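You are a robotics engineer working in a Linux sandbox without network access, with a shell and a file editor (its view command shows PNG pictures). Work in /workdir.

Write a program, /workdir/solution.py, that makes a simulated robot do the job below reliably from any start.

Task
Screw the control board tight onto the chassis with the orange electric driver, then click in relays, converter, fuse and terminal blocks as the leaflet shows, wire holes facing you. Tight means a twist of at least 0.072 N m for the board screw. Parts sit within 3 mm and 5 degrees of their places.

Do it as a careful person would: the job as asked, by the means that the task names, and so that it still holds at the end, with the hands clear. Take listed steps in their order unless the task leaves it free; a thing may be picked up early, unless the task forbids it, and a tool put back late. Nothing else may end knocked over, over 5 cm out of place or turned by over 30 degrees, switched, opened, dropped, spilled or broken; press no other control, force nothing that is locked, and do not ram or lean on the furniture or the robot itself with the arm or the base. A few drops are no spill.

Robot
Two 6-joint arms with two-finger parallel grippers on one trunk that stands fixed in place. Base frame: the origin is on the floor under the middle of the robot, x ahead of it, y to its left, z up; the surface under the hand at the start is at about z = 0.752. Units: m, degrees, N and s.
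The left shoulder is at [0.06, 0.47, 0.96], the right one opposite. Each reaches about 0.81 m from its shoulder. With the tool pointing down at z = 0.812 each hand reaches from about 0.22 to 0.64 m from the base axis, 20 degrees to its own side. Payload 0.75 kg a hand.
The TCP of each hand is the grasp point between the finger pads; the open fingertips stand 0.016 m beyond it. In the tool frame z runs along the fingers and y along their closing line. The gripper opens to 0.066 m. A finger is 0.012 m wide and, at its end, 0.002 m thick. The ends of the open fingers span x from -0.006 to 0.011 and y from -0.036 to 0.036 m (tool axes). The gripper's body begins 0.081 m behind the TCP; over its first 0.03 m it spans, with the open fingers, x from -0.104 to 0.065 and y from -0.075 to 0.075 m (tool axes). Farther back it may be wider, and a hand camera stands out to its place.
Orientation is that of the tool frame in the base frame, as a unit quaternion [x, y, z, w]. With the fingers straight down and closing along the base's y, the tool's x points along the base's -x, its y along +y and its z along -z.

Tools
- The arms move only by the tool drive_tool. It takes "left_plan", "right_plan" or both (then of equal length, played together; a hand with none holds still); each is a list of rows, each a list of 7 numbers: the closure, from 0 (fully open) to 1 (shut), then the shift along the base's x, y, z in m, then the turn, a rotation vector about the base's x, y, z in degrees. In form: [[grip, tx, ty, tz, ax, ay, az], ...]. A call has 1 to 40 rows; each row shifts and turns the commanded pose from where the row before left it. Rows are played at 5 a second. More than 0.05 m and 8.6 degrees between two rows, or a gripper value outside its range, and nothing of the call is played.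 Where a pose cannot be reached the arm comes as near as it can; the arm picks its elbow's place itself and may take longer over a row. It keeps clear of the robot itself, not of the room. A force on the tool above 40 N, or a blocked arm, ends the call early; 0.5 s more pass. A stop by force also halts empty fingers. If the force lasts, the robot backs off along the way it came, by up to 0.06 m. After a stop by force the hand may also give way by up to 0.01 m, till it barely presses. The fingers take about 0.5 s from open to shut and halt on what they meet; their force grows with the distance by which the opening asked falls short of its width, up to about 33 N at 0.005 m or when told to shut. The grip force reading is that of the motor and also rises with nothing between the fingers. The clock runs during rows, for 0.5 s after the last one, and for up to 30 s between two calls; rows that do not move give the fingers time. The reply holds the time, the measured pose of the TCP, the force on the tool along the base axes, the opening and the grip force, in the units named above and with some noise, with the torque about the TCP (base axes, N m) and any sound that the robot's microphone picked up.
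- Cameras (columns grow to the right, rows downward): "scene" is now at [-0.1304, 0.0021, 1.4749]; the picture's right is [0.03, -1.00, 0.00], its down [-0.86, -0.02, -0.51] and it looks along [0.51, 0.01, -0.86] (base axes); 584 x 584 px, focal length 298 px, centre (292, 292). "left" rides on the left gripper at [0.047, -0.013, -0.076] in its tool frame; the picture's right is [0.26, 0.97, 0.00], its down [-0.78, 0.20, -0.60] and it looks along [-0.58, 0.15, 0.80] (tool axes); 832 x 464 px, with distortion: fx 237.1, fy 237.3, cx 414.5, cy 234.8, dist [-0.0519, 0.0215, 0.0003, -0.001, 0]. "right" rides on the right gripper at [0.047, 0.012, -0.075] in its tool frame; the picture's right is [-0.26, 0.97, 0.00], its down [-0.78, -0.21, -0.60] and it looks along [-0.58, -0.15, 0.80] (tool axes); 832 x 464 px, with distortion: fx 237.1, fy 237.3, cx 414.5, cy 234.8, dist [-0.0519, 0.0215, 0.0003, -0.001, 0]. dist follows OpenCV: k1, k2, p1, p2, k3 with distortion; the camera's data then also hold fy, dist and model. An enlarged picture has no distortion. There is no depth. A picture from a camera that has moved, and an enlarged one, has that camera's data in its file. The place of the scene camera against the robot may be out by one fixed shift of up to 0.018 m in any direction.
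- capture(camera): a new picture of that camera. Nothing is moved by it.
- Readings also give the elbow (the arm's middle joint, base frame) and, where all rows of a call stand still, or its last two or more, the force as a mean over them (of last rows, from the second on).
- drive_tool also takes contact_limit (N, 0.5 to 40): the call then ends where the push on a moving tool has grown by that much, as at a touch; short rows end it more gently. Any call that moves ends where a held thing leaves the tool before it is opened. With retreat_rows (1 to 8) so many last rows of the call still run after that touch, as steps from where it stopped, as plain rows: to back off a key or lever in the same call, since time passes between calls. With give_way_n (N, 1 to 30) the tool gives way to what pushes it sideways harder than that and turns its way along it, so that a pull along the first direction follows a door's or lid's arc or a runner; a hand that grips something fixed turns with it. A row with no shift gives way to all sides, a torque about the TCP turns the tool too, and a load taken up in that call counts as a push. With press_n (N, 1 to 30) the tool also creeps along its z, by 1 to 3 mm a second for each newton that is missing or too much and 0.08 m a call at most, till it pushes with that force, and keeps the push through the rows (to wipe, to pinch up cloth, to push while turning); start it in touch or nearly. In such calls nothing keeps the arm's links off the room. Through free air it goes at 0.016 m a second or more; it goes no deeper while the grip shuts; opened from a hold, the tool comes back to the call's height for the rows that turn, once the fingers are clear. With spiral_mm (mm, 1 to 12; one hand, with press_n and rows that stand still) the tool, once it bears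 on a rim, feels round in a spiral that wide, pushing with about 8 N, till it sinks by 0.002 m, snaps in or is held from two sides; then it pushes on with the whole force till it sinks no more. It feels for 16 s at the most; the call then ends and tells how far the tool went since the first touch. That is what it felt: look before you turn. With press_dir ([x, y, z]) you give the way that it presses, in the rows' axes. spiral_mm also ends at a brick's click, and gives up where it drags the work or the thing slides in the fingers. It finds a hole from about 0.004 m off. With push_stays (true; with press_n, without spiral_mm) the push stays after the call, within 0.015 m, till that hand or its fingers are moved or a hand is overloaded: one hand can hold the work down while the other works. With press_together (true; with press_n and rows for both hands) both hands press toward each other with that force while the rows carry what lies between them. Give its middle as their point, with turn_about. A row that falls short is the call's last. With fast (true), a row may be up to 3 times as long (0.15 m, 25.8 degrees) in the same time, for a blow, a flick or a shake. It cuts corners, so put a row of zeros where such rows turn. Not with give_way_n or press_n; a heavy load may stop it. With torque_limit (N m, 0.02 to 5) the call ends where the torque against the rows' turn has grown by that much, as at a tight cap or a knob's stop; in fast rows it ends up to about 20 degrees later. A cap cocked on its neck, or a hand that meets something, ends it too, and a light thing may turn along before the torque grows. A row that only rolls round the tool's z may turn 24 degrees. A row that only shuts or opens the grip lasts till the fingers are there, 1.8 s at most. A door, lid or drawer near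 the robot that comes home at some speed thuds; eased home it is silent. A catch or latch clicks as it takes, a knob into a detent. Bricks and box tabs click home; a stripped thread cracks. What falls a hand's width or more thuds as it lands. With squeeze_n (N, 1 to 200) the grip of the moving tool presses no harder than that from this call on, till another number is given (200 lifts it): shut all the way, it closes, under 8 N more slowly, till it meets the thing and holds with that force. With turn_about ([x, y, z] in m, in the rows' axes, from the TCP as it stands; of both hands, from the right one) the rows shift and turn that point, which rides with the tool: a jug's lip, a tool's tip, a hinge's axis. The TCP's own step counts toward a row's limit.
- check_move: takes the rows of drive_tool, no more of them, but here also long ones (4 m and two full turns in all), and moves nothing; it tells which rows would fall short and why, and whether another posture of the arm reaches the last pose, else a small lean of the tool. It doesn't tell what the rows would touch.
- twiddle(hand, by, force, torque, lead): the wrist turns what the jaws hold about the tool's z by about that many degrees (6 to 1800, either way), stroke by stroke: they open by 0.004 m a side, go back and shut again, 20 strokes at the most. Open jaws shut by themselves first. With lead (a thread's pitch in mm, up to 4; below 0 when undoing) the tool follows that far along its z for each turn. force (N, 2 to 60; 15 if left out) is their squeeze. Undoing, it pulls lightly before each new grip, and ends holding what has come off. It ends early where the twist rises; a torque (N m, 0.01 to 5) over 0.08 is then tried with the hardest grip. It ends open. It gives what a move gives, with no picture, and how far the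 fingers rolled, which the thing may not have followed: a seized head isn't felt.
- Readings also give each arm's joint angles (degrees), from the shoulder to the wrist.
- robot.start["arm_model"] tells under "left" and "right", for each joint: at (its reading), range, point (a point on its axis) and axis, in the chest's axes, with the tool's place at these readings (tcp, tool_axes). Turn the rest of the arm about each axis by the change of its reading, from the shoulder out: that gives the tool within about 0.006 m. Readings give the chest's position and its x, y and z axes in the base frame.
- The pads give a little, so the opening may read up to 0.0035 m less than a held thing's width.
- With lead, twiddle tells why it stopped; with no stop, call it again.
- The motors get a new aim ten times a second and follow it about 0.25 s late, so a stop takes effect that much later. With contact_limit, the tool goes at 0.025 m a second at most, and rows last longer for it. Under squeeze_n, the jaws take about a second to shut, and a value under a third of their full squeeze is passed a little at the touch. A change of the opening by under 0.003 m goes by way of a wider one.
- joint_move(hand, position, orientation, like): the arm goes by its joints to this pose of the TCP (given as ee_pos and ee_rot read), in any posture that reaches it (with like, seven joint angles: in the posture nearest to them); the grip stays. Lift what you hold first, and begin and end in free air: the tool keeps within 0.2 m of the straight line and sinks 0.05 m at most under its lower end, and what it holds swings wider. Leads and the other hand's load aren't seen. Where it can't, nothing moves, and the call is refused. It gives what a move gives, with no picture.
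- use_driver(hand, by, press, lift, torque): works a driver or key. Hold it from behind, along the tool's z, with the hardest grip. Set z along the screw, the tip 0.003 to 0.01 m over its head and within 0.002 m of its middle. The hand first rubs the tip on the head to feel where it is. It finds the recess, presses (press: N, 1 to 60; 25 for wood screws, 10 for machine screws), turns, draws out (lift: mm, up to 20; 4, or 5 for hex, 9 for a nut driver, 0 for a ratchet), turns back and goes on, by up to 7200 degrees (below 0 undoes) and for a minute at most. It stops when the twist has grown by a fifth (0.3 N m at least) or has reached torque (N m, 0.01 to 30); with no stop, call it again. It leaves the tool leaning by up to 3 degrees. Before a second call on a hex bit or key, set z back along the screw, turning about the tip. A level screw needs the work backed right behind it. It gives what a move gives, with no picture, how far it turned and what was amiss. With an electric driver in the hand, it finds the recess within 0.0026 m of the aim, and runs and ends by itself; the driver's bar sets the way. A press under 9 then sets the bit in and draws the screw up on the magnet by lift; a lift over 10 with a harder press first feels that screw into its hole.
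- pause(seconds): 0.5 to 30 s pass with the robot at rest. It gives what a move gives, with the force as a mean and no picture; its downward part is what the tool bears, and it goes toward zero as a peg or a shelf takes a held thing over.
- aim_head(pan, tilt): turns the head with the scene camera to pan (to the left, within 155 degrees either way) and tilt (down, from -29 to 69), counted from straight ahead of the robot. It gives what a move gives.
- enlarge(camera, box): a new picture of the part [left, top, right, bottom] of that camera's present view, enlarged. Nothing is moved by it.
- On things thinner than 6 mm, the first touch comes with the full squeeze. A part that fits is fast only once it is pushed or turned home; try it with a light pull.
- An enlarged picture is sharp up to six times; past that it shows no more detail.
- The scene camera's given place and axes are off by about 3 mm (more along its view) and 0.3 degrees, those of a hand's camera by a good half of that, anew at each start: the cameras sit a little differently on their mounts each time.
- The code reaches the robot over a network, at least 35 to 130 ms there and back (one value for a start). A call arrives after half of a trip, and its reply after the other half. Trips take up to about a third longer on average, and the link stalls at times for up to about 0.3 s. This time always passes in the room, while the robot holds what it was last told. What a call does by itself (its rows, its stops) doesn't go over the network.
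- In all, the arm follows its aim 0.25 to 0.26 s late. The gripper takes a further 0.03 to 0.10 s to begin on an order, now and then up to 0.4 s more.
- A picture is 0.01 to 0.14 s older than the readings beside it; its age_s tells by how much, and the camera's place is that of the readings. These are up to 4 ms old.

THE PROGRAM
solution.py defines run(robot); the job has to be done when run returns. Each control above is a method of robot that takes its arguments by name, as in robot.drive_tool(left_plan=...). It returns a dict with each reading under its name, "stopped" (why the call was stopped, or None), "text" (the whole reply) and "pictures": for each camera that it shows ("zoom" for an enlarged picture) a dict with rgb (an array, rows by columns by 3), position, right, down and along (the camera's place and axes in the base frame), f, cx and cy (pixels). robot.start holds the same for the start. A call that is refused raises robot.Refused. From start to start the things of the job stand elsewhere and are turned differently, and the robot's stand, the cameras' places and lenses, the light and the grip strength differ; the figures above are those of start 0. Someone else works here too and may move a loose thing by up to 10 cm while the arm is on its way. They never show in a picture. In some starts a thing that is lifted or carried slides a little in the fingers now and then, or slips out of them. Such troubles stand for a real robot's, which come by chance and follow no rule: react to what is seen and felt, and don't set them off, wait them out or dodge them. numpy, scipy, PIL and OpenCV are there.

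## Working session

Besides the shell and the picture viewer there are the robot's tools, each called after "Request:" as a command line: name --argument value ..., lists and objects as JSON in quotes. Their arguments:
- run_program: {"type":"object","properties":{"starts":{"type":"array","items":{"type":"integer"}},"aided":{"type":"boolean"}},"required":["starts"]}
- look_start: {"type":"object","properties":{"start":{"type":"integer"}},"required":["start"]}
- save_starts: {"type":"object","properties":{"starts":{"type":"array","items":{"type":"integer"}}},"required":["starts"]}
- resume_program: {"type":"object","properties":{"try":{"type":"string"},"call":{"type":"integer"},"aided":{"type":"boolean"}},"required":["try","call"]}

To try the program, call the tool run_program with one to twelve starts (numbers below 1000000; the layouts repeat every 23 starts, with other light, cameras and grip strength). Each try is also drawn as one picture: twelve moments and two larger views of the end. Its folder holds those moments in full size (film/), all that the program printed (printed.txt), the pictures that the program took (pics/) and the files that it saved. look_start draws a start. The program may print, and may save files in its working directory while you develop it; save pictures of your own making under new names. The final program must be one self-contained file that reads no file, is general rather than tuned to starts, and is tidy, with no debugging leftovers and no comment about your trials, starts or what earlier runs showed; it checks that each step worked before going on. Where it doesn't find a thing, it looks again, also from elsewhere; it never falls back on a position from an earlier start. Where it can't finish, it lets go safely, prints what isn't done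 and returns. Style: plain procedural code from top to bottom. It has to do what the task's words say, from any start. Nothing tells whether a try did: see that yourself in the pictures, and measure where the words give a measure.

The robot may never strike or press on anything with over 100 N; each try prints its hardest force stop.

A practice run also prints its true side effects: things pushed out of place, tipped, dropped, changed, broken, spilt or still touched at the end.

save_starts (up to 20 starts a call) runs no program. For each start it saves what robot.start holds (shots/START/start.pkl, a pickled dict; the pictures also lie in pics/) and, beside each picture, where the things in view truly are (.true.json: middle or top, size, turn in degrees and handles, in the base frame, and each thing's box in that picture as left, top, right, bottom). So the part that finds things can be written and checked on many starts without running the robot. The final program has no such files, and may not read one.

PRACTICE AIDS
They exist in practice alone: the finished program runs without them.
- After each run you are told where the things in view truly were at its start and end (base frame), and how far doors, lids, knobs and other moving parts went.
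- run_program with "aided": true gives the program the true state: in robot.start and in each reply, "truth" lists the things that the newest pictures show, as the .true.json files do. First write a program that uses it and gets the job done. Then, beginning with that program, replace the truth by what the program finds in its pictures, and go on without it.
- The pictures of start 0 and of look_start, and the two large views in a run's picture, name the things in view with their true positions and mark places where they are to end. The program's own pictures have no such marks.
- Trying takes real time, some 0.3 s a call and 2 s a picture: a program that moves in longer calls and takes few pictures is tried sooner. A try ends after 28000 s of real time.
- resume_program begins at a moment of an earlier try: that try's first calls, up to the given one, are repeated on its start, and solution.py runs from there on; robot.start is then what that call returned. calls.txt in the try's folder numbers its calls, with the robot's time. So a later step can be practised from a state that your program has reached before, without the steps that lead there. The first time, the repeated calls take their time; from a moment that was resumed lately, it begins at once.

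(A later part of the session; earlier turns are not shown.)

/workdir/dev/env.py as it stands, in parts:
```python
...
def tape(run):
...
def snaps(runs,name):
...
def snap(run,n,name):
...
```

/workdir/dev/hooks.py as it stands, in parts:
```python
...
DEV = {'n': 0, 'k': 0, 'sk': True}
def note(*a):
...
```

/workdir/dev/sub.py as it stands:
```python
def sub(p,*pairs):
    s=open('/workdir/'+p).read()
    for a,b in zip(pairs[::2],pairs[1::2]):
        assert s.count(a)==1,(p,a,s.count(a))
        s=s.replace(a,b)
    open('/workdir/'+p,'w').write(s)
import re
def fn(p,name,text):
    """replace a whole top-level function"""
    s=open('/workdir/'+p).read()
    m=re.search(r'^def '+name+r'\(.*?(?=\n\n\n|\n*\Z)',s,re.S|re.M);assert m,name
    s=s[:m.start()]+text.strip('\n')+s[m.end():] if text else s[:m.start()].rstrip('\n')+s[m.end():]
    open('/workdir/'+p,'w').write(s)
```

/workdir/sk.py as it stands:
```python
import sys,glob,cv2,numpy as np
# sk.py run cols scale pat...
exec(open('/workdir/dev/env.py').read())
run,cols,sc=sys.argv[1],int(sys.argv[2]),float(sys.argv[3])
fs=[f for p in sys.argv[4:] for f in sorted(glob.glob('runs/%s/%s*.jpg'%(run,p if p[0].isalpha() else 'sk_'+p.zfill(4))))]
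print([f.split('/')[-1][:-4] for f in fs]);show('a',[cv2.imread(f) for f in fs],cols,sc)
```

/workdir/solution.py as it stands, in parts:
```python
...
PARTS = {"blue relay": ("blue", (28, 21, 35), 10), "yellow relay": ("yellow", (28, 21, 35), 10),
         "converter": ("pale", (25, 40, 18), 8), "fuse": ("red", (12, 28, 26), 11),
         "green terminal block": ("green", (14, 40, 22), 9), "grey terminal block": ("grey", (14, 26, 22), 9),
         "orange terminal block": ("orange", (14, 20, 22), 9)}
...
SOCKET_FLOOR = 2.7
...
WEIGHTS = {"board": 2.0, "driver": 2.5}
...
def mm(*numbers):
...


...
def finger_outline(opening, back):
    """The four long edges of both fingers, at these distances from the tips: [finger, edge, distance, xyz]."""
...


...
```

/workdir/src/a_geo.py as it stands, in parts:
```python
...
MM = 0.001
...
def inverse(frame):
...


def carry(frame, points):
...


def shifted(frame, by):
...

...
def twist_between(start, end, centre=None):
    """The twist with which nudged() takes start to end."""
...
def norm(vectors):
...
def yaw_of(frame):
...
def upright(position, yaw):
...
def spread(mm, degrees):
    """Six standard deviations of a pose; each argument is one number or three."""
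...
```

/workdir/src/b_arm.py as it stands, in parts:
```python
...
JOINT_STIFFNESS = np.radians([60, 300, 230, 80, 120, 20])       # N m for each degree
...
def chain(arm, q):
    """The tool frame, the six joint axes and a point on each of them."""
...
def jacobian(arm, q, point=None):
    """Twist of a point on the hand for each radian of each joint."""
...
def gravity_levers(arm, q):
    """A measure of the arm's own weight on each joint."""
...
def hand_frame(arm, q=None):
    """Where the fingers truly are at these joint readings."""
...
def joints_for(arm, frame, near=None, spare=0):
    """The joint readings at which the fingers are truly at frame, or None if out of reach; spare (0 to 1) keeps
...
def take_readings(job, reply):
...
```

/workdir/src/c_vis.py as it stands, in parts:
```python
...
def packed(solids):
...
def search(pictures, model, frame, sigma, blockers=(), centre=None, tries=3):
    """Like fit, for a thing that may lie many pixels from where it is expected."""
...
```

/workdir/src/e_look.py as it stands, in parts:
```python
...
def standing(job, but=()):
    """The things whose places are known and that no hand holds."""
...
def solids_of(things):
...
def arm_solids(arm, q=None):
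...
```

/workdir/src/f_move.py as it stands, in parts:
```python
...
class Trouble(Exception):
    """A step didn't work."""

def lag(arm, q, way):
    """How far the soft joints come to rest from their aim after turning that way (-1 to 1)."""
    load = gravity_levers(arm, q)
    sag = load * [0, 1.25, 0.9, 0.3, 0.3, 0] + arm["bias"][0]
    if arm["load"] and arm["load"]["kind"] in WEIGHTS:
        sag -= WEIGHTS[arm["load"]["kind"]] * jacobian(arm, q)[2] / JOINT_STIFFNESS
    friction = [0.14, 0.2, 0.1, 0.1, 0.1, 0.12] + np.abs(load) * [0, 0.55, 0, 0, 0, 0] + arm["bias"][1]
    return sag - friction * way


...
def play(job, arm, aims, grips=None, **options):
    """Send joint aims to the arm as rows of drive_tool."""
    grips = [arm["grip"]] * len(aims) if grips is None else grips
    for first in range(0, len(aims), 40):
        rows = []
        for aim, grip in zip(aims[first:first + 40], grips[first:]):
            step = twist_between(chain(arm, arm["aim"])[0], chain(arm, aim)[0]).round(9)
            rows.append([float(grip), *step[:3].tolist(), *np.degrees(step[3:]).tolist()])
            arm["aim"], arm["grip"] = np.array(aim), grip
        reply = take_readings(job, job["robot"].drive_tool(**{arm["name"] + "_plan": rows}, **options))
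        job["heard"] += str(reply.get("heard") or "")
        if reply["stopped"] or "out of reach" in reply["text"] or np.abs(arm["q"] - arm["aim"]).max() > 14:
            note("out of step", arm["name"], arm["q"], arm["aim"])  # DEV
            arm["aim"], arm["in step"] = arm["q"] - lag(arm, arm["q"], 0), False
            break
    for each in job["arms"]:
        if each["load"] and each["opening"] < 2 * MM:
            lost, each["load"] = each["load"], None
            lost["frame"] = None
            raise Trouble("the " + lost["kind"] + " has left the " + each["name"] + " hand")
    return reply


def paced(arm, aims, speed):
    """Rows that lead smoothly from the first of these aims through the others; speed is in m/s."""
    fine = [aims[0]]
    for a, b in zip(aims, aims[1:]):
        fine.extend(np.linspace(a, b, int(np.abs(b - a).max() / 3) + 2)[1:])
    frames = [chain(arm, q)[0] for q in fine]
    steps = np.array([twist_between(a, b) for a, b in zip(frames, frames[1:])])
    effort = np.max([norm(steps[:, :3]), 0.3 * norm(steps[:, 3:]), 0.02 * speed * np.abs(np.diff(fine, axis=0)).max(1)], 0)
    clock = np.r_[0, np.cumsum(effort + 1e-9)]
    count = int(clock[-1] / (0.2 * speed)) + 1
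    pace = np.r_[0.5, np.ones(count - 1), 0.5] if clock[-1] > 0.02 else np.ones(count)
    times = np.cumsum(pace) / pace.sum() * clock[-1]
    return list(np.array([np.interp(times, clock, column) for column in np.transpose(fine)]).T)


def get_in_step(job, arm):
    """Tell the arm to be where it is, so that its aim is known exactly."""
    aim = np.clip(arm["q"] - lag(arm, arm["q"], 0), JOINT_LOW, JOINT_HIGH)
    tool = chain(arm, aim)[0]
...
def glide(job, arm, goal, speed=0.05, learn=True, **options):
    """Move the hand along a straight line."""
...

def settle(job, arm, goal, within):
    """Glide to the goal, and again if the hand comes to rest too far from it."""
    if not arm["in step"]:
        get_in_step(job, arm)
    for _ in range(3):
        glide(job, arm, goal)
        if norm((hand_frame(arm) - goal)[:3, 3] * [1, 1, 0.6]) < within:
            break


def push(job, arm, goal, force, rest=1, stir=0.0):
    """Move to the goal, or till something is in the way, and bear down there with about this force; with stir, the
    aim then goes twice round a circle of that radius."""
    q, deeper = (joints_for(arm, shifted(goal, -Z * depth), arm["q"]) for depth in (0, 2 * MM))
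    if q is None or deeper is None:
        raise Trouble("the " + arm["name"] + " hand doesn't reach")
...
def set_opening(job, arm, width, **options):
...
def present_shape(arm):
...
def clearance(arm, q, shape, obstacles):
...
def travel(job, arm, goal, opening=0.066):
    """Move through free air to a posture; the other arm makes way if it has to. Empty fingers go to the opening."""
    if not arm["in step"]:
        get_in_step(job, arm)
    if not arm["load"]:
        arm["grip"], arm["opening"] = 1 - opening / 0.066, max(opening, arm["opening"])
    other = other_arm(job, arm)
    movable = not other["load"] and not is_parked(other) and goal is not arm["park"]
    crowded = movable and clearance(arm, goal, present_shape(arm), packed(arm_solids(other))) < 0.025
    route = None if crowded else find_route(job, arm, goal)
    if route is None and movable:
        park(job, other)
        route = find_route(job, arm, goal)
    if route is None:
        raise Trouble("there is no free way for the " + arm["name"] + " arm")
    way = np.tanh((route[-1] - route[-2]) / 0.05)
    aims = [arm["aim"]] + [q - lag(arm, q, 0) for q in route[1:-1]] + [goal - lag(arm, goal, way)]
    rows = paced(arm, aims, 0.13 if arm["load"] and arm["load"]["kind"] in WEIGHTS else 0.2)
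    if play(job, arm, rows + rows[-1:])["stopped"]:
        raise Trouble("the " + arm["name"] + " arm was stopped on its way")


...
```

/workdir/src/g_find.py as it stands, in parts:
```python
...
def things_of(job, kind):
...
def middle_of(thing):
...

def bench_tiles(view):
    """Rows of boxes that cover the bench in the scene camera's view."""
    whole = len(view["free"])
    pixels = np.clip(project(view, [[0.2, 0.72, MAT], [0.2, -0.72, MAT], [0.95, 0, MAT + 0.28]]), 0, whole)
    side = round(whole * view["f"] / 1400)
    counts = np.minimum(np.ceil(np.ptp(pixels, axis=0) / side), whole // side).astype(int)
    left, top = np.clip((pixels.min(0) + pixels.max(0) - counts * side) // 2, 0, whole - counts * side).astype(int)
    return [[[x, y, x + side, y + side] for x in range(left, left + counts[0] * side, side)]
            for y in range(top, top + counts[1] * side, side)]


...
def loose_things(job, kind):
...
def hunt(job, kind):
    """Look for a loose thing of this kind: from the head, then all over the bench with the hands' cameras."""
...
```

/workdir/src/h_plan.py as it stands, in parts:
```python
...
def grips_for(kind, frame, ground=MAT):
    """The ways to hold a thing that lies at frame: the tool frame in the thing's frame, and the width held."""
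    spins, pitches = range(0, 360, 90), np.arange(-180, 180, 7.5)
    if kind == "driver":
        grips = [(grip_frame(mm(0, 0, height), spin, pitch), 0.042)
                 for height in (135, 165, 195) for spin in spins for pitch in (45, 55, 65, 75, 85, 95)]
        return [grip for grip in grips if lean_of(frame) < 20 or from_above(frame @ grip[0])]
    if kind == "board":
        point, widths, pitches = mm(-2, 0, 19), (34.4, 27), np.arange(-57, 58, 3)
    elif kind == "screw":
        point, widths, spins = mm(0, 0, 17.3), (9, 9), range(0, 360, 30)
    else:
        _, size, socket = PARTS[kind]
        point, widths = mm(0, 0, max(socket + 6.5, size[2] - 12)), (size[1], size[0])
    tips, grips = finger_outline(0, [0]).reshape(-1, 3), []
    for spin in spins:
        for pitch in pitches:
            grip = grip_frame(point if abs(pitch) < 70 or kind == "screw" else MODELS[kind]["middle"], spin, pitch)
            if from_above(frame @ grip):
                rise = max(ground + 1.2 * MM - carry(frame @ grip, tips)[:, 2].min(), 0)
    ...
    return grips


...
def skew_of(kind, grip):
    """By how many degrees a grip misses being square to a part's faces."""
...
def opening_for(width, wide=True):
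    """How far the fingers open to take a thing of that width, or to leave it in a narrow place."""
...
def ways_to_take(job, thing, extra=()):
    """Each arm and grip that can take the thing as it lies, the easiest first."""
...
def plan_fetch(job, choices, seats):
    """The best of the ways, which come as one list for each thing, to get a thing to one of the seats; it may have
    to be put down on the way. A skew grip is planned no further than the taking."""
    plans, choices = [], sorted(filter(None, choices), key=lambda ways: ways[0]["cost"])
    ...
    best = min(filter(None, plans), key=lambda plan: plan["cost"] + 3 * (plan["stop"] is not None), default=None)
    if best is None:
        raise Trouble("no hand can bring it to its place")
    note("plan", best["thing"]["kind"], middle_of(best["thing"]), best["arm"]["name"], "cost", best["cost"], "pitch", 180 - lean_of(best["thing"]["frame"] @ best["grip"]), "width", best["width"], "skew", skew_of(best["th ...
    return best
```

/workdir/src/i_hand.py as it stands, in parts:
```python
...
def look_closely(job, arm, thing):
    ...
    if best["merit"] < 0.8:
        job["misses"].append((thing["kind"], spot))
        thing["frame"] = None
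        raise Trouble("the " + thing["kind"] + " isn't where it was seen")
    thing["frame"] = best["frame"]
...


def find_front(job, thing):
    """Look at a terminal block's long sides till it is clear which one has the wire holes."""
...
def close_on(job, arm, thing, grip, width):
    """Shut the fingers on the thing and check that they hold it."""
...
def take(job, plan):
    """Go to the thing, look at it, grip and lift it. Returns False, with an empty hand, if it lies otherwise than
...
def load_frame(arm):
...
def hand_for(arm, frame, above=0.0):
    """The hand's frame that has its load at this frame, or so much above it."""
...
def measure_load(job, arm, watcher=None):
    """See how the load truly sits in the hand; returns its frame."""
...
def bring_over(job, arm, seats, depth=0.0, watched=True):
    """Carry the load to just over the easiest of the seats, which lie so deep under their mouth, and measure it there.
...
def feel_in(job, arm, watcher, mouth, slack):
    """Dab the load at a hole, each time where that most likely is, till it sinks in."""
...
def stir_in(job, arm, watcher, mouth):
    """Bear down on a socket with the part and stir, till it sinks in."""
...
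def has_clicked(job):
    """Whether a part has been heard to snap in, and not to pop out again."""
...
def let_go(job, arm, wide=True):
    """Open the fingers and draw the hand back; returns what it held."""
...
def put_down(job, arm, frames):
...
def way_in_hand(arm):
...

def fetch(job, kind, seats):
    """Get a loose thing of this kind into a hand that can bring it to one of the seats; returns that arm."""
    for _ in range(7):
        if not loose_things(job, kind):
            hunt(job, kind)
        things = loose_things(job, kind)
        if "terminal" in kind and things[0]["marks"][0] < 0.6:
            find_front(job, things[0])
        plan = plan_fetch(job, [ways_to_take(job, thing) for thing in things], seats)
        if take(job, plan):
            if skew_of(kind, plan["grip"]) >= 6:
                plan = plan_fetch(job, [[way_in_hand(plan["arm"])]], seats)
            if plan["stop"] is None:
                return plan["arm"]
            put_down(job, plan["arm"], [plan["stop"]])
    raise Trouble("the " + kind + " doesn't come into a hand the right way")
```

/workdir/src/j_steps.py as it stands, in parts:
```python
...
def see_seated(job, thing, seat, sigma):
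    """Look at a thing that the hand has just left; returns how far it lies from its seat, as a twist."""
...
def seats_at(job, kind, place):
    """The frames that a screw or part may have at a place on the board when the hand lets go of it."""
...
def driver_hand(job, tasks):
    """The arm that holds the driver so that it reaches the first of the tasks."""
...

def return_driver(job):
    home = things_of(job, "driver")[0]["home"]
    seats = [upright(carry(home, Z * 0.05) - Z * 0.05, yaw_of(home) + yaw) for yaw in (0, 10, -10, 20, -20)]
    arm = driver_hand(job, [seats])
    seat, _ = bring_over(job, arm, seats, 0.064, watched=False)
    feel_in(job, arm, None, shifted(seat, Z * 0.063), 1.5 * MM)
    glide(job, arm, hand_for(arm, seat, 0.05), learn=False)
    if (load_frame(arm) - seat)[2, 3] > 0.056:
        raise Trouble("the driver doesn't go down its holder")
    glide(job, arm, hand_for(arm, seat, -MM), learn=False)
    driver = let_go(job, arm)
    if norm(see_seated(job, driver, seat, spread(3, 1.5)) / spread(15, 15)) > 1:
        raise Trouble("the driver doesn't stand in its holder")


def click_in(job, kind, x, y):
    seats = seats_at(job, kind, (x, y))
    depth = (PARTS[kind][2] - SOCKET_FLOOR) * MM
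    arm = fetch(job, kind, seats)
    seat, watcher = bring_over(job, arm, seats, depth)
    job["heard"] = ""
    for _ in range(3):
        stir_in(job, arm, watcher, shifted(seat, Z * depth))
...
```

```bash
cd /workdir; for r in 025_start46 025_start52; do awk '/ plan /{k=$3" "$4; for(i=1;i<=NF;i++) if($i=="pitch") p=$(i+1)} / opening /{o=$0; f=1} /\] load /&&f{print k, "p" p, o, $0; f=0}' runs/$r/out.txt | sed -E 's/\[ +/[/g; s/ +/ /g; s/tip.*//' ; done; grep -E "^\[(70[89]|71[012]|78[89]|79[0-2])\]" runs/025_start46/out.txt | cut -c1-140; python3 sk.py 025_start46 3 0.6 0788 0799
```

```text
board [0.38 p27 [46] opening 25.6 27 [0.31 0.33 0.31 0.08 0.16 -0.01] [54] load 926 0.822 [-0.24 -0.38 -0.25 0.12 -0.12 -0.02] 
screw [p37.5 [80] opening 7.9 9 [0.82 -1.23 0.1 0.15 0.2 0.07] [90] load 53 0.746 [-0.15 -0.07 -1.22 1.87 -3.13 -1.25] 
screw [p15 [107] opening 7.7 9 [-0.5 -0.17 -0.62 -0.03 0.16 0.02] [117] load 41 0.661 [-0.77 0.14 1.16 0.35 -1.9 -0.11] 
screw [p15 [136] opening 7.9 9 [-0.94 -1.25 0.39 0.26 -0.02 -0.05] [146] load 33 0.767 [1.57 0.17 -1.03 -0.61 0.5 -0.05] 
screw [p15 [163] opening 7.9 9 [-0.65 -0.23 -0.77 -0.08 -0.23 0.21] [172] load 46 0.667 [0.53 0.1 0.09 -1.01 -1.1 0.17] 
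plan right p15 [200] opening 41.6 42 [-0.17 0.54 0.23 -0.14 -0.11 0.35] [206] load 361 0.799 [-0.09 -0.04 0.77 0.4 0.83 1.19] 
plan right p15 [430] opening 41.6 42 [2.18 -1.13 0.5 0.18 0.31 -0.36] [435] load 210 0.905 [0.03 -0.26 0.28 0.82 0.2 -0.46] 
blue relay p22.5 [458] opening 26.8 28 [-0.89 0.34 -0.86 -0.13 -0.19 0.23] [467] load 118 0.967 [-0.35 0.23 -0.75 -0.31 0.87 -0.07] 
yellow relay p37.5 [484] opening 26.8 28 [-0.25 0.47 -0.03 -0.02 -0.15 0.23] [491] load 98 0.883 [-0.21 0.18 -0.3 -0.6 0.37 -0.29] 
yellow relay p45 [508] opening 26.8 28 [0.54 -0.13 -0.04 -0.28 0.18 0.03] [515] load 104 0.92 [-0.72 -0.06 -0.12 0.46 -0.07 0.64] 
blue relay p0.0883 [534] opening 20 21 [-0.56 -0.19 0.61 0.3 -0.07 0.02] [541] load 69 0.986 [0.27 0.48 -0.66 0.6 0.24 -0.22] 
blue relay p7.8 [557] opening 26.8 28 [2.3 -0.1 -0.17 -0.02 0.63 0.29] [566] load 91 0.827 [-1.56 -0.45 -0.89 -1.12 -0.1 -0.58] 
converter [0.6 p22.5 [585] opening 23.8 25 [0.14 1.02 0.37 -0.52 -0.18 0.23] [595] load 150 0.98 [0.18 0.09 -0.3 -0.56 0.87 -0.1 ] 
fuse [0.71 p37.5 [613] opening 11 12 [0.07 -0.4 0.2 0.1 -0.3 -0.9 ] [623] load 100 0.952 [-0.38 0.1 -2.31 0.21 2.21 -0.74] 
green terminal p0.333 [650] opening 38.3 40 [-1.66 1.11 -0.22 -0.12 0.06 -0.28] [659] load 55 0.579 [1.09 -0.6 -0.92 -0.31 -1.02 0.22] 
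grey terminal p15.4 [683] opening 12.8 14 [3.17 -0.72 -3.25 0.33 0.77 0.3 ] [693] load 65 0.644 [-0.14 -0.06 0.73 -0.18 -0.57 -0.24] 
orange terminal p15.1 [712] opening 18.5 20 [-3.92 -0.31 -2.3 0.02 -0.28 -0.05] [721] load 42 0.792 [0.29 -0.33 -1.83 -1.08 1.32 -0.37] 
orange terminal p0.719 [790] opening 18.5 20 [-0.26 0.57 -0.55 0.1 0.15 -0.07] [799] load 61 0.813 [0.49 -0.27 -3.78 -0.52 -0.7 -0.19] 
board [0.47 p51 [46] opening 25.4 27 [-0.37 0.96 0.18 0.03 0.11 0.09] [54] load 916 0.797 [-0.65 -0.1 -0.67 -0.19 -0.04 -0.08] 
screw [p37.5 [80] opening 8 9 [-0.21 0.4 0.18 -0.04 0.29 0.15] [89] load 59 0.756 [0.08 0.11 -0.36 -0.37 -0.9 0.3 ] 
screw [p30 [108] opening 7.8 9 [-0.06 -0.22 0.27 -0.12 -0.07 -0.06] [118] load 66 0.767 [0.21 0.05 0.71 0.57 0.16 -0.5 ] 
screw [p15 [136] opening 7.8 9 [0.87 0.22 -0.31 -0.15 0.25 0.12] [145] load 42 0.6 [-0.02 -0.26 0.32 1.94 -2.92 -0.36] 
screw [p0.0155 [171] opening 7.8 9 [-1.2 0.42 0.35 0.34 0.14 -0.37] [181] load 32 0.615 [0.19 -0.74 -0.73 0.88 -1.31 0.13] 
plan right p0.0155 [198] opening 42 42 [-1.27 -0.19 0.33 0.04 -0.02 -0.04] [204] load 324 0.768 [-0.25 -0.15 0.4 2.71 -0.31 0.4 ] 
plan right p0.0155 [394] opening 41.6 42 [0.6 -0.02 -0.96 0.25 0. -0.41] [399] load 188 0.874 [-0.11 -0.17 0.49 0.52 0.12 -0.3 ] 
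blue relay p52.6 [420] opening 19.7 21 [0.84 0.68 -0.46 0.1 0.29 -0.08] [429] load 68 0.883 [-0.86 0.1 -0.55 -0.74 0.89 -0.04] 
yellow relay p44.9 [461] opening 19.7 21 [-0.54 -0.37 -0.07 0.21 0.07 -0.07] [468] load 35 1 [0.3 -0.61 0.01 0.42 0.32 -0.11] 
yellow relay p30 [491] opening 19.7 21 [-0.71 -0.87 -0.64 0.29 -0.18 -0.04] [498] load 79 0.94 [-0.41 -0.08 -1. -0.41 -0.03 0.39] 
yellow relay p29.7 [511] opening 19.7 21 [-0.93 -1.07 0.59 0.1 -0.06 0.4 ] [517] load 38 0.844 [-0.18 -0.21 -0.58 -1.02 0.94 -0.05] 
blue relay p22.5 [534] opening 26.9 28 [1.43 0.37 0.82 0.16 0.06 -0.31] [540] load 70 0.933 [-0.03 0.06 -0.65 -0.4 -0.77 -0.07] 
blue relay p37.5 [552] opening 26.9 28 [1.1 0.27 -0.31 0. 0.08 0.05] [561] load 111 0.917 [-0.39 -0.37 0.1 0.36 -0.13 0.09] 
converter [0.51 p45 [579] opening 23.7 25 [-0.35 0.35 -0.12 0.26 0.01 0.04] [588] load 130 0.942 [-0.68 0.44 -0.92 -0.59 1.7 -0.55] 
fuse [0.68 p37.5 [608] opening 26.9 28 [-0.68 0.85 -0.12 -0.18 -0.14 -0.3 ] [615] load 52 0.712 [-0.7 0.1 -1.24 -0.2 0.32 -0.43] 
fuse [p14.6 [627] opening 26.9 28 [-0.62 0.62 -0.1 -0.16 -0.05 0.36] [636] load 62 0.954 [-0.24 -0.16 -0.75 -0.25 -0.39 0.06] 
green terminal p22.5 [653] opening 12.8 14 [0.65 -0.11 -1.15 0.25 0.13 0.14] [663] load 94 0.777 [-0.94 -0.03 0.79 0.37 -0.48 -0.35] 
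grey terminal p7.36 [687] opening 12.8 14 [-1.25 -0.13 -0.25 -0.08 -0.24 0.15] [696] load 70 0.603 [-0.29 -0.51 0.43 -0.55 1.05 -0.16] 
orange terminal p0.0589 [715] opening 18.7 20 [-0.13 -0.07 0.51 -0.04 -0.08 0.01] [724] load 72 0.766 [0.04 -0.23 -2. -0.56 1.1 -0.1 ] 
[708] near 88 0.917 1 [ 0.68  0.25 -1.15  0.09 -0.87  0.69]
[709] glide miss [-1.93 -2.17 -3.49 -0.47  0.19 -0.17] [-1.5 -1.2  1.2]
[710] glide miss [-0.06 -0.75  2.91 -0.42  0.2  -0.1 ] [ 0.5  0.3 -1.4]
[711] glide miss [-2.57 -1.42 -2.98 -0.19  0.16 -0.06] [ 0.5 -0.2  1.1]
[712] opening 18.5 20 [-3.92 -0.31 -2.3   0.02 -0.28 -0.05]
[788] near 95 0.95 1 [ 0.02 -0.04 -0.68 -0.76  0.78  0.4 ]
[789] glide miss [ 0.58 -0.48 -0.54  0.1   0.02 -0.05] [-2.5 -4.4  1. ]
[790] opening 18.5 20 [-0.26  0.57 -0.55  0.1   0.15 -0.07]
[791] glide miss [ 0.95  0.14  2.44  0.6  -0.29 -0.09] [ 0.   1.9 -1.6]
['sk_0788_304', 'sk_0799_307', 'sk_0799_308', 'sk_0799_309']
```

View /workdir/view/a.jpg

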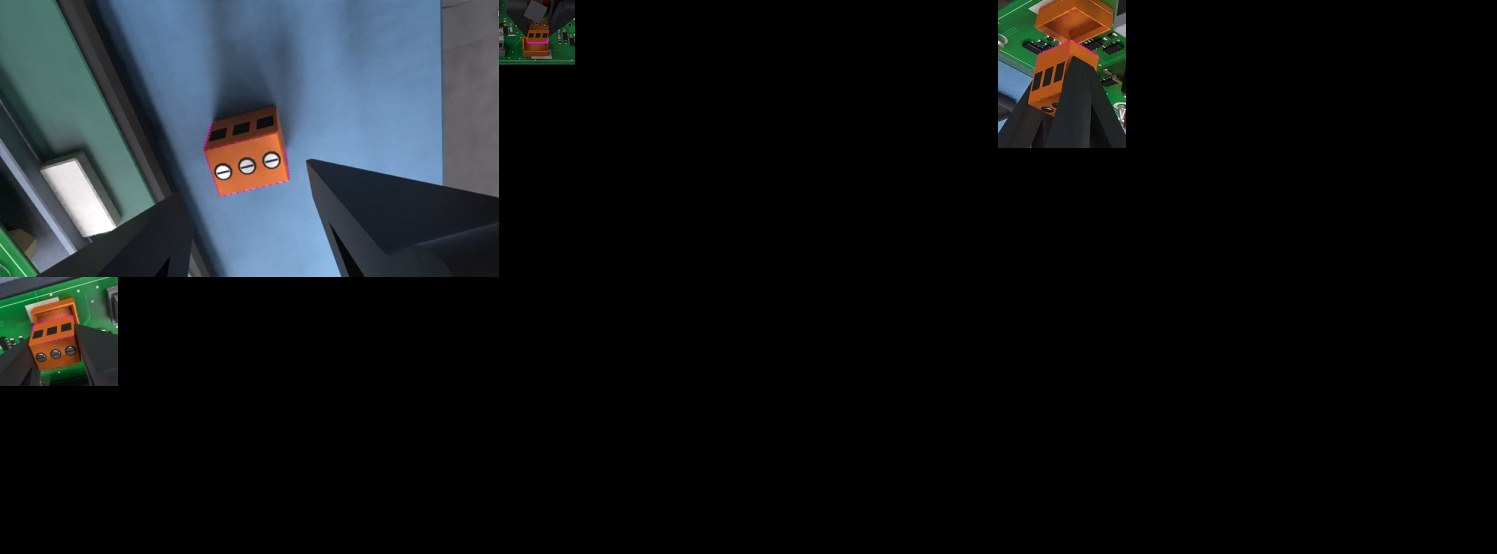

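```bash
cd /workdir; cat > /tmp/t.py <<'E'
exec(open('dev/env.py').read())
for run in ('025_start46',):
  for r,n in snaps(run,'take'):
    job,a,k=snap(r,n,'take')
    print(n,*[x['bias'].ravel() for x in job['arms'][1:]])
import re
for run in ('025_start46','025_start52'):
    M=np.array([[float(x) for x in re.search(r'miss \[(.*?)\]',l).group(1).split()] for l in open('runs/%s/out.txt'%run) if 'glide miss' in l])
    print(len(M),np.percentile(norm(M[:,:3]),[25,50,75,90,99]))
E
python3 /tmp/t.py; grep -E "^\[(6[0-9][0-9])\] (glide|plan)" runs/025_start46/out.txt | cut -c1-100
```

```text
38 [0. 0. 0. 0. 0. 0. 0. 0. 0. 0. 0. 0.]
70 [0. 0. 0. 0. 0. 0. 0. 0. 0. 0. 0. 0.]
99 [ 0.07 -0.11  0.25 -0.15 -0.02  0.1   0.04  0.09  0.22 -0.01  0.16 -0.07]
128 [ 0.05 -0.12  0.26 -0.17 -0.07  0.06  0.04  0.16  0.28  0.    0.02 -0.03]
155 [ 0.05 -0.09  0.27 -0.14  0.02  0.11  0.05  0.14  0.21  0.01  0.1  -0.02]
191 [ 0.21 -0.09  0.38 -0.21 -0.12  0.28  0.09  0.16  0.26  0.05  0.17  0.07]
420 [ 0.19 -0.26  1.   -0.34 -0.63 -0.05  0.14  0.44  0.1   0.03  0.02 -0.02]
449 [ 0.2   0.1   0.43 -0.35 -0.06  0.18  0.13  0.25  0.28 -0.1   0.36 -0.1 ]
476 [ 0.2   0.1   0.43 -0.35 -0.06  0.18  0.13  0.25  0.28 -0.1   0.36 -0.1 ]
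500 [ 0.2   0.1   0.43 -0.35 -0.06  0.18  0.13  0.25  0.28 -0.1   0.36 -0.1 ]
525 [ 0.2   0.1   0.43 -0.35 -0.06  0.18  0.13  0.25  0.28 -0.1   0.36 -0.1 ]
544 [ 0.2   0.1   0.43 -0.35 -0.06  0.18  0.13  0.25  0.28 -0.1   0.36 -0.1 ]
549 [ 0.2   0.1   0.43 -0.35 -0.06  0.18  0.13  0.25  0.28 -0.1   0.36 -0.1 ]
575 [ 0.22  0.03  0.48 -0.25 -0.33  0.04  0.12  0.26  0.24 -0.03  0.16  0.  ]
604 [ 0.22  0.03  0.48 -0.25 -0.33  0.04  0.12  0.26  0.24 -0.03  0.16  0.  ]
640 [ 0.22  0.03  0.48 -0.25 -0.33  0.04  0.12  0.26  0.24 -0.03  0.16  0.  ]
673 [ 0.18  0.04  0.45 -0.18 -0.29 -0.05  0.12  0.25  0.33  0.09  0.13  0.06]
702 [ 0.1  -0.15  0.84  0.22 -0.51 -0.19  0.08  0.39  0.6   0.14  0.42 -0.03]
782 [ 0.21  0.11  0.36 -0.18 -0.08  0.08  0.07  0.16  0.25  0.05  0.18  0.03]
186 [1.02 1.53 2.47 3.81 5.96]
176 [ 1.12  1.68  2.72  4.1  19.1 ]
[601] glide miss [-0.54  2.33 -3.77  0.64  0.37  0.06] [ 2.6 -1.6 -1.7]
[604] plan fuse [0.71 0.24 0.75] left cost 1.75 pitch 37.5 width 0.012 skew 0 stop None
[609] glide miss [ 0.69  0.58  1.78  0.3  -0.09  0.17] [-4.5  0.9  1.5]
[611] glide miss [ 0.66 -0.08  2.01 -0.17 -0.47  0.31] [-3.6  1.   2.6]
[612] glide miss [ 0.38 -0.34  0.11  0.24 -0.31 -0.42] [-4.7  0.5  0.8]
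[614] glide miss [-0.78  1.06 -3.83  0.3   0.39  0.32] [ 5.  -1.3 -1.8]
[619] glide miss [-0.29 -0.94 -1.45 -0.07 -0.   -0.26] [ 1.3 -1.6  1.2]
[624] glide miss [ 0.19  1.73 -4.23  0.47  0.36 -0.14] [ 4.4 -5.7 -2.4]
[628] glide miss [ 0.67  1.76 -0.98  0.24  0.28 -0.02] [ 3.  -3.7 -1.4]
[629] glide miss [ 0.51  1.05 -0.22  0.09  0.18 -0.11] [ 0.2 -0.3 -1.3]
[634] glide miss [-0.89  0.62 -3.76  0.54  0.25  0.19] [ 4.3 -4.  -2.1]
[640] plan green terminal block [ 0.38 -0.23  0.75] right cost 0.304 pitch 0.333 width 0.04 skew 0 s
[646] glide miss [ 0.23 -1.34 -0.57  0.17  0.17 -0.01] [-0.3  0.1  1.5]
[648] glide miss [ 0.34  1.35  0.18  0.27 -0.17 -0.05] [-1.6 -1.2  1.1]
[649] glide miss [ 0.75 -0.46 -0.26  0.21 -0.1  -0.03] [1.6 0.9 0. ]
[651] glide miss [-0.57  0.67  0.83  0.11 -0.36  0.08] [ 0.6 -0.1 -2.4]
[655] glide miss [-0.56 -0.81 -0.38 -0.55  0.17  0.04] [-0.5 -1.6  0. ]
[660] glide miss [-0.41 -2.01  0.67 -0.46  0.25 -0.04] [-3.1 -3.5 -0.3]
[661] glide miss [-0.92  1.22  0.    0.2  -0.13  0.18] [-0.8 -1.   0.3]
[662] glide miss [-0.67 -0.02 -0.23 -0.05 -0.02 -0.03] [-2.4 -3.4  0.5]
[667] glide miss [-1.49 -1.96  2.44 -0.1   0.    0.04] [ 0.2  0.5 -1.6]
[673] plan grey terminal block [ 0.56 -0.09  0.75] right cost 2.44 pitch 15.4 width 0.014 skew 0 sto
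[678] glide miss [ 0.84  0.83  1.77  0.97 -0.15 -0.09] [-1.6 -0.6  1.2]
[680] glide miss [-1.5  -2.4  -0.51  0.35  0.22 -0.02] [-3.9 -3.9  0.9]
[681] glide miss [-2.33 -0.89 -2.49  0.21  0.21 -0.05] [-3.9 -4.   0.4]
[682] glide miss [-2.41 -1.14 -3.49 -0.41  0.69  0.23] [-4.3 -4.   0.9]
[684] glide miss [ 1.58  0.11  5.66  0.52 -0.36 -0.27] [ 1.7  1.1 -1.6]
[689] glide miss [-3.32  0.29 -5.51 -0.51  1.06  0.34] [0.3 0.3 0.4]
[694] glide miss [ 0.6  -0.16  1.52 -0.07  0.26  0.12] [ 2.7  3.5 -1.6]
[699] glide miss [ 1.12  0.87  4.19 -0.17  0.02  0.43] [ 0.3  0.5 -2. ]
```

```bash
cd /workdir; cat > /tmp/t.py <<'E'
exec(open('dev/env.py').read())
L=tape('025_start46')[0]
for n in (678,680,681,682,683):
    print(n,np.array(L[n][2]['right_plan']).sum(0)[1:]*[1e3,1e3,1e3,1,1,1],L[n][3]['right_ee_pos'],L[n][3]['right_joint angles'],L[n][3]['right_contact_force'],L[n][3]['right_ft_torque'],L[n][3]['left_ee_pos'])
print(L[682][3]['text'][:300])
job,a,k=snap('025_start46',677,'look_closely')
R=job['arms'][1];take_readings(job,L[682][3])
print(clearance(R,R['q'],present_shape(R),packed(arm_solids(job['arms'][0]))),[(t['kind'],round(clearance(R,R['q'],present_shape(R),packed(solids_of([t])))*1000,1)) for t in standing(job) if clearance(R,R['q'],present_shape(R),packed(solids_of([t])))<0.03])
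E
python3 /tmp/t.py
```

```text
678 [  4.43   3.1  -28.96   0.56  -0.95   0.05] [0.5531, -0.0841, 0.7889] [40.3, 60.2, 0.0, 44.5, -8.0, 62.3, -144.9] [-1.6, -0.6, 1.2] [-0.01, 0.06, 0.0] [0.2432, 0.0637, 0.8754]
680 [  5.44  -4.   -21.77   0.09   1.02  -0.12] [0.554, -0.0871, 0.7658] [39.9, 62.8, 0.0, 43.5, -7.5, 61.4, -145.5] [-3.9, -3.9, 0.9] [-0.09, 0.02, 0.03] [0.2432, 0.0637, 0.8754]
681 [-3.32  3.33 -1.79 -0.48 -0.02  0.24] [0.5532, -0.0856, 0.7638] [40.1, 63.2, 0.0, 43.1, -7.7, 61.6, -145.2] [-3.9, -4.0, 0.4] [0.06, -0.01, 0.02] [0.2432, 0.0637, 0.8753]
682 [ 0.69 -2.47 -1.33 -0.39  0.2   0.13] [0.5531, -0.0858, 0.7629] [40.1, 64.1, 0.0, 41.5, -7.7, 63.0, -145.7] [-4.3, -4.0, 0.9] [0.07, -0.02, -0.01] [0.2432, 0.0637, 0.8753]
683 [0. 0. 0. 0. 0. 0.] [0.5535, -0.0856, 0.7625] [40.1, 64.3, 0.0, 41.0, -7.7, 63.3, -145.7] [-4.5, -4.5, 1.9] [0.06, -0.04, 0.03] [0.2432, 0.0637, 0.8752]
t: 886.7
left_ee_pos: [0.2432, 0.0637, 0.8753]
left_ee_rot: [0.238, 0.923, -0.088, 0.289]
left_contact_force: [0.1, -0.6, 1.2]
left_ft_torque: [0.02, -0.03, 0.01]
left_opening: 0.0659
left_finger_force: 0.3
left_joint angles: [76.2, 14.2, 0.0, 117.0, -49.4, 32.3, 86.1]
left_elbow: [0.0909, 0.343, 1.
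0.036000000000000004 [('bench', np.float64(7.2)), ('chassis', np.float64(4.8)), ('board', np.float64(16.6)), ('blue relay', np.float64(11.7)), ('blue relay', np.float64(23.9)), ('yellow relay', np.float64(13.9)), ('yellow relay', np.float64(19.5)), ('fuse', np.float64(12.7)), ('grey terminal block', np.float64(4.0))]
```

```bash
cd /workdir; grep -l -i -E "left the|slip|leaves" runs/*/out.txt runs/*/printed.txt | head; grep -h -o -E "'stopped': '[^']*'" runs/*/out.txt | sed -E 's/[0-9]+/N/g' | sort | uniq -c | sort -rn | head; grep -h -o -E "'heard': '[^']*'" runs/*/out.txt | sort | uniq -c; for r in runs/01[5-9]* runs/02[0-5]*; do echo $r $(wc -l < $r/calls.txt); done | tr '\n' ' '
```

```text
      5 'stopped': 'stopped in row N (right hand): the arm was blocked; the commanded pose is now the measured one'
      1 'stopped': 'stopped in row N (right hand): the force on the tool passed its limit at N N (the readings are from after the stop); the commanded pose is now the measured one'
      1 'stopped': 'stopped in row N (left hand): it sank and bears again, or is held from two sides; the commanded pose is now the measured one'
      7 'heard': 'pop'
     33 'heard': 'snap'
runs/015_start0 200 runs/016_start0 248 runs/017_start0 203 runs/018_start0 252 runs/019_start0 199 runs/019_start17 305 runs/019_start2 343 runs/019_start4 200 runs/020_start0 334 runs/021_start0 276 runs/022_start0 963 runs/023_start0 646 runs/024_start0 424 runs/025_start46 814 runs/025_start49 253 runs/025_start52 735 runs/025_start55 340 
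```

```bash
cd /workdir; python3 - <<'E'
import sys; sys.path.insert(0,'dev')
from sub import *
sub('src/f_move.py','''    sag = load * [0, 1.25, 0.9, 0.3, 0.3, 0] + arm["bias"][0]
    if arm["load"] and arm["load"]["kind"] in WEIGHTS:
        sag -= WEIGHTS[arm["load"]["kind"]] * jacobian(arm, q)[2] / JOINT_STIFFNESS
''','''    sag = load * [0, 1.25, 0.9, 0.3, 0.3, 0] + arm["bias"][0] - burden(arm) * jacobian(arm, q)[2] / JOINT_STIFFNESS
''','''def lag(arm, q, way):''','''def burden(arm):
    return WEIGHTS.get(arm["load"]["kind"], 0) if arm["load"] else 0


def lag(arm, q, way):''',
'''0.13 if arm["load"] and arm["load"]["kind"] in WEIGHTS else 0.2''','0.13 if burden(arm) else 0.2',
'''            arm["aim"], arm["in step"] = arm["q"] - lag(arm, arm["q"], 0), False
''','''            take_readings(job, job["robot"].pause(seconds=0.5))
            arm["aim"], arm["in step"] = arm["q"] - lag(arm, arm["q"], 0), False
''')
fn('src/f_move.py','paced','''
def paced(arm, aims, speed):
    """Rows that lead smoothly from the first of these aims through the others; speed is in m/s. The shoulder has
    little strength to spare when the arm is stretched out, and can only rise slowly then."""
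    fine = [aims[0]]
    for a, b in zip(aims, aims[1:]):
        fine.extend(np.linspace(a, b, int(np.abs(b - a).max() / 3) + 2)[1:])
    frames, turns = [chain(arm, q)[0] for q in fine], np.diff(fine, axis=0)
    steps = np.array([twist_between(a, b) for a, b in zip(frames, frames[1:])])
    spare = 1.4 - np.array([gravity_levers(arm, q)[1] for q in fine[1:]]) * (1 + 0.09 * burden(arm))
    seconds = np.max([norm(steps[:, :3]) / speed, 0.3 * norm(steps[:, 3:]) / speed, np.abs(turns).max(1) / 50,
                      -turns[:, 1] / np.maximum(40 * spare, 1.5)], 0)
    clock = np.r_[0, np.cumsum(seconds + 1e-9)]
    count = int(clock[-1] / 0.2) + 1
    pace = np.r_[0.5, np.ones(count - 1), 0.5] if clock[-1] * speed > 0.02 else np.ones(count)
    times = np.cumsum(pace) / pace.sum() * clock[-1]
    return list(np.array([np.interp(times, clock, column) for column in np.transpose(fine)]).T)
''')
fn('src/f_move.py','settle','''
def settle(job, arm, goal, within):
    """Glide to the goal, and draw each joint on by what it lacks if the hand comes to rest too far from it."""
    if not arm["in step"]:
        get_in_step(job, arm)
    glide(job, arm, goal)
    for _ in range(3):
        if norm((hand_frame(arm) - goal)[:3, 3] * [1, 1, 0.6]) < within:
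            break
        q = joints_for(arm, goal, arm["q"])
        way = np.tanh((q - arm["q"]) / 0.05)
        lead, least = arm["aim"] - arm["q"], -lag(arm, q, 0.7 * way)
        play(job, arm, paced(arm, [arm["aim"], q + np.where((least - lead) * way > 0, least, lead)], 0.1))
        note("settle miss", twist_between(goal, hand_frame(arm)) / spread(1, 1), arm["force"])  # DEV
''')
sub('src/h_plan.py','mm(0, 0, max(socket + 6.5, size[2] - 12))','mm(0, 0, min(max(socket + 9, size[2] - 12), size[2] - 3.5))',
'''        point, widths = mm(0, 0, min(max(socket + 9, size[2] - 12), size[2] - 3.5)), (size[1], size[0])''','''        point, widths = mm(0, 0, min(max(socket + 9, size[2] - 12), size[2] - 3.5)), (size[1], size[0])''',
'''    if best is None:
        raise Trouble("no hand can bring it to its place")
    note("plan"''','''    if best: note("plan"''',
'''    to be put down on the way. A skew''','''    to be put down on the way; None if there is none. A skew''')
fn('src/i_hand.py','fetch','''
def fetch(job, kind, seats):
    """Get a loose thing of this kind into a hand that can bring it to one of the seats; returns that arm."""
    for _ in range(7):
        if not loose_things(job, kind):
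            hunt(job, kind)
        things = loose_things(job, kind)
        if "terminal" in kind and things[0]["marks"][0] < 0.6:
            find_front(job, things[0])
        plan = plan_fetch(job, [ways_to_take(job, thing) for thing in things], seats)
        if plan is None:
            for thing in things:
                forget(job, thing)
            raise Trouble("no hand can get at the " + kind)
        if take(job, plan):
            if skew_of(kind, plan["grip"]) >= 6:
                plan = plan_fetch(job, [[way_in_hand(plan["arm"])]], seats)
            if plan is None:
                break
            if plan["stop"] is None:
                return plan["arm"]
            put_down(job, plan["arm"], [plan["stop"]])
    raise Trouble("the " + kind + " doesn't come into a hand the right way")
''')
sub('src/i_hand.py','''        job["misses"].append((thing["kind"], spot))
        thing["frame"] = None
''','''        forget(job, thing)
''')
sub('src/g_find.py','''def bench_tiles(view):''','''def forget(job, thing):
    """Give up a thing's place; one that has been given up twice is passed over in later pictures."""
    job["misses"].append((thing["kind"], middle_of(thing)))
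    thing["frame"] = None


def bench_tiles(view):''')
fn('src/j_steps.py','return_driver','''
def return_driver(job):
    driver = things_of(job, "driver")[0]
    home = driver["home"]
    if loose_things(job, "driver") and norm(twist_between(home, driver["frame"]) / spread(15, 28)) < 1:
        return
    seats = [upright(carry(home, Z * 0.05) - Z * 0.05, yaw_of(home) + yaw) for yaw in (0, 10, -10, 20, -20)]
    arm = driver_hand(job, [seats])
    seat, _ = bring_over(job, arm, seats, 0.064, watched=False)
    for _ in range(3):
        feel_in(job, arm, None, shifted(seat, Z * 0.061), 1.5 * MM)
        push(job, arm, hand_for(arm, seat, 0.05), 1.5)
        if (load_frame(arm) - seat)[2, 3] < 0.053:
            break
        glide(job, arm, hand_for(arm, seat, 0.074), learn=False)
        measure_load(job, arm)
    else:
        raise Trouble("the driver doesn't go down its holder")
    glide(job, arm, hand_for(arm, seat, -MM), learn=False)
    if norm(see_seated(job, let_go(job, arm), seat, spread(3, 1.5)) / spread(15, 15)) > 1:
        raise Trouble("the driver doesn't stand in its holder")
''')
E
grep -E "^\[(38[4-9]|39[89]|40[0-4])\] (glide|push)" runs/025_start46/out.txt | cut -c1-110;  grep -E "^\[(3[67][0-9]|40[0-9])\] (glide|push|dab|deep)" runs/025_start52/out.txt | cut -c1-110
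```

```text
[385] glide miss [ 0.69 -0.35  2.3   0.34 -1.43  0.18] [-0.9  0.1 -2.8]
[386] glide miss [-0.15 -0.09 -0.68  0.17 -0.72  0.41] [-3.9  0.  -3.9]
[387] push 1.2 [ 3.52 -0.39 -2.01  0.07 -0.43 -0.1 ] [-0.9 -0.5 -2.5]
[388] push 1.5 [ 1.03  0.24 -1.56  0.07 -0.18  0.1 ] [-2.9 -0.1 -1. ]
[389] glide miss [ 2.93  0.77  7.06  0.73 -0.8  -0.68] [ 2.6 -0.9  3.2]
[399] glide miss [ 0.92  0.56  0.96  0.22 -1.02  0.11] [-1.3  0.4 -2. ]
[400] push 1.2 [ 0.9   1.19 -1.79  0.15 -0.25  0.26] [ 1.5  0.4 -1.9]
[401] push 1.5 [ 0.9  -0.18 -1.88  0.01 -0.27  0.38] [-1.3 -1.2 -1.5]
[402] glide miss [ 0.37 -0.6   0.79  0.14 -0.22  0.32] [ 0.3 -0.5 -1.3]
[403] glide miss [ 1.09 -0.96 -0.27  0.15 -0.22 -0.01] [-0.5 -0.1 -2.4]
[363] glide miss [-0.13 -0.77  0.49 -0.13 -0.23 -0.05] [-2.9 -1.3 -1.9]
[366] glide miss [-0.6   1.47  1.57 -0.13 -0.13  0.36] [-3.  -0.7 -1.2]
[367] glide miss [-0.16 -0.79  0.15  0.21  0.01 -0.18] [-2.7  0.4 -1.9]
[368] push 1.2 [ 0.06  0.6  -1.4   0.09 -0.02  0.1 ] [-2.9 -0.8 -1.4]
[368] dab 0 [0. 0.] [ 0.06  0.61 -2.89]
[369] push 1.5 [-0.14 -1.34 -2.89  0.15  0.12 -0.43] [-2.6 -0.7 -1.5]
[369] deeper [-0.09 -1.05 -6.88]
[370] glide miss [-0.3  -0.61 -1.12 -0.04 -0.07 -0.11] [-2.3 -1.2 -1.6]
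[371] glide miss [-0.07 -1.12  1.06 -0.03 -0.31 -0.31] [-3.  -0.7 -0.9]
[373] glide miss [-0.18 -0.65  1.19  0.45 -0.45 -0.13] [ 2.6 -0.1 -2.9]
[400] glide miss [-0.19 -0.2  -0.57  0.28  0.07 -0.36] [-0.4  0.3 -1.9]
[404] glide miss [ 0.87 -0.68  0.62  0.1  -0.04 -0.17] [ 0.9  0.6 -1.9]
[405] push 1.2 [-0.61  0.19 -2.53 -0.13  0.07 -0.07] [-0.7 -0.5 -1.8]
[405] dab 0 [0. 0.] [-0.61  0.18 -4.04]
[406] push 1.5 [-0.87 -0.22 -2.69 -0.1   0.05 -0.2 ] [ 2.   0.5 -2.3]
[406] deeper [-1.16 -0.13 -6.69]
[407] glide miss [ 0.32 -0.14 -0.14  0.11 -0.04  0.05] [-0.5  0.  -1.2]
[408] glide miss [-0.01  0.12  0.75  0.13 -0.31 -0.08] [-1.6  0.5  1.4]
```

```bash
cd /workdir; python3 - <<'E'
import sys; sys.path.insert(0,'dev')
from sub import *
fn('src/j_steps.py','click_in','''
def press_home(job, arm, seat):
    """Push the part down its socket harder and harder till it clicks; tells whether it did."""
    for force, stir in ((11, 0), (14, 2.5), (19, 0), (24, 2.5)):
        push(job, arm, hand_for(arm, seat), force, 2, stir * MM)
        if has_clicked(job):
            break
    push(job, arm, hand_for(arm, seat), 2)
    return has_clicked(job)


def grip_higher(job, arm, depth):
    """Take a new grip on a part that stands in its socket, if the fingers would come down on the rim."""
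    part, hand = arm["load"], hand_frame(arm)
    rise = depth + 4 * MM - carry(inverse(arm["hold"]), finger_outline(arm["opening"], [0]))[..., 2].min()
    if rise > 2 * MM:
        part["frame"], arm["load"] = load_frame(arm), None
        set_opening(job, arm, opening_for(arm["width"], False))
        settle(job, arm, shifted(hand, Z * rise), MM)
        close_on(job, arm, part, inverse(part["frame"]) @ shifted(hand, Z * rise), arm["width"])
    return rise > 2 * MM


def click_in(job, kind, x, y):
    seats = seats_at(job, kind, (x, y))
    depth = (PARTS[kind][2] - SOCKET_FLOOR) * MM
    arm = fetch(job, kind, seats)
    seat, watcher = bring_over(job, arm, seats, depth)
    job["heard"] = ""
    for _ in range(3):
        stir_in(job, arm, watcher, shifted(seat, Z * depth))
        if press_home(job, arm, seat) or grip_higher(job, arm, depth) and press_home(job, arm, seat):
            break
        glide(job, arm, hand_for(arm, seat, depth + 0.008), learn=False)
        measure_load(job, arm, watcher)
    else:
        raise Trouble("the " + kind + " doesn't click in")
    part = let_go(job, arm, False)
    if norm(see_seated(job, part, seat, spread(1, 2)) / spread(2, 4)) > 1 or not has_clicked(job):
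        raise Trouble("the " + kind + " doesn't sit home")
    part["seat"], part["frame"] = (x, y), seat
''')
E
```

```text
(no output)
```

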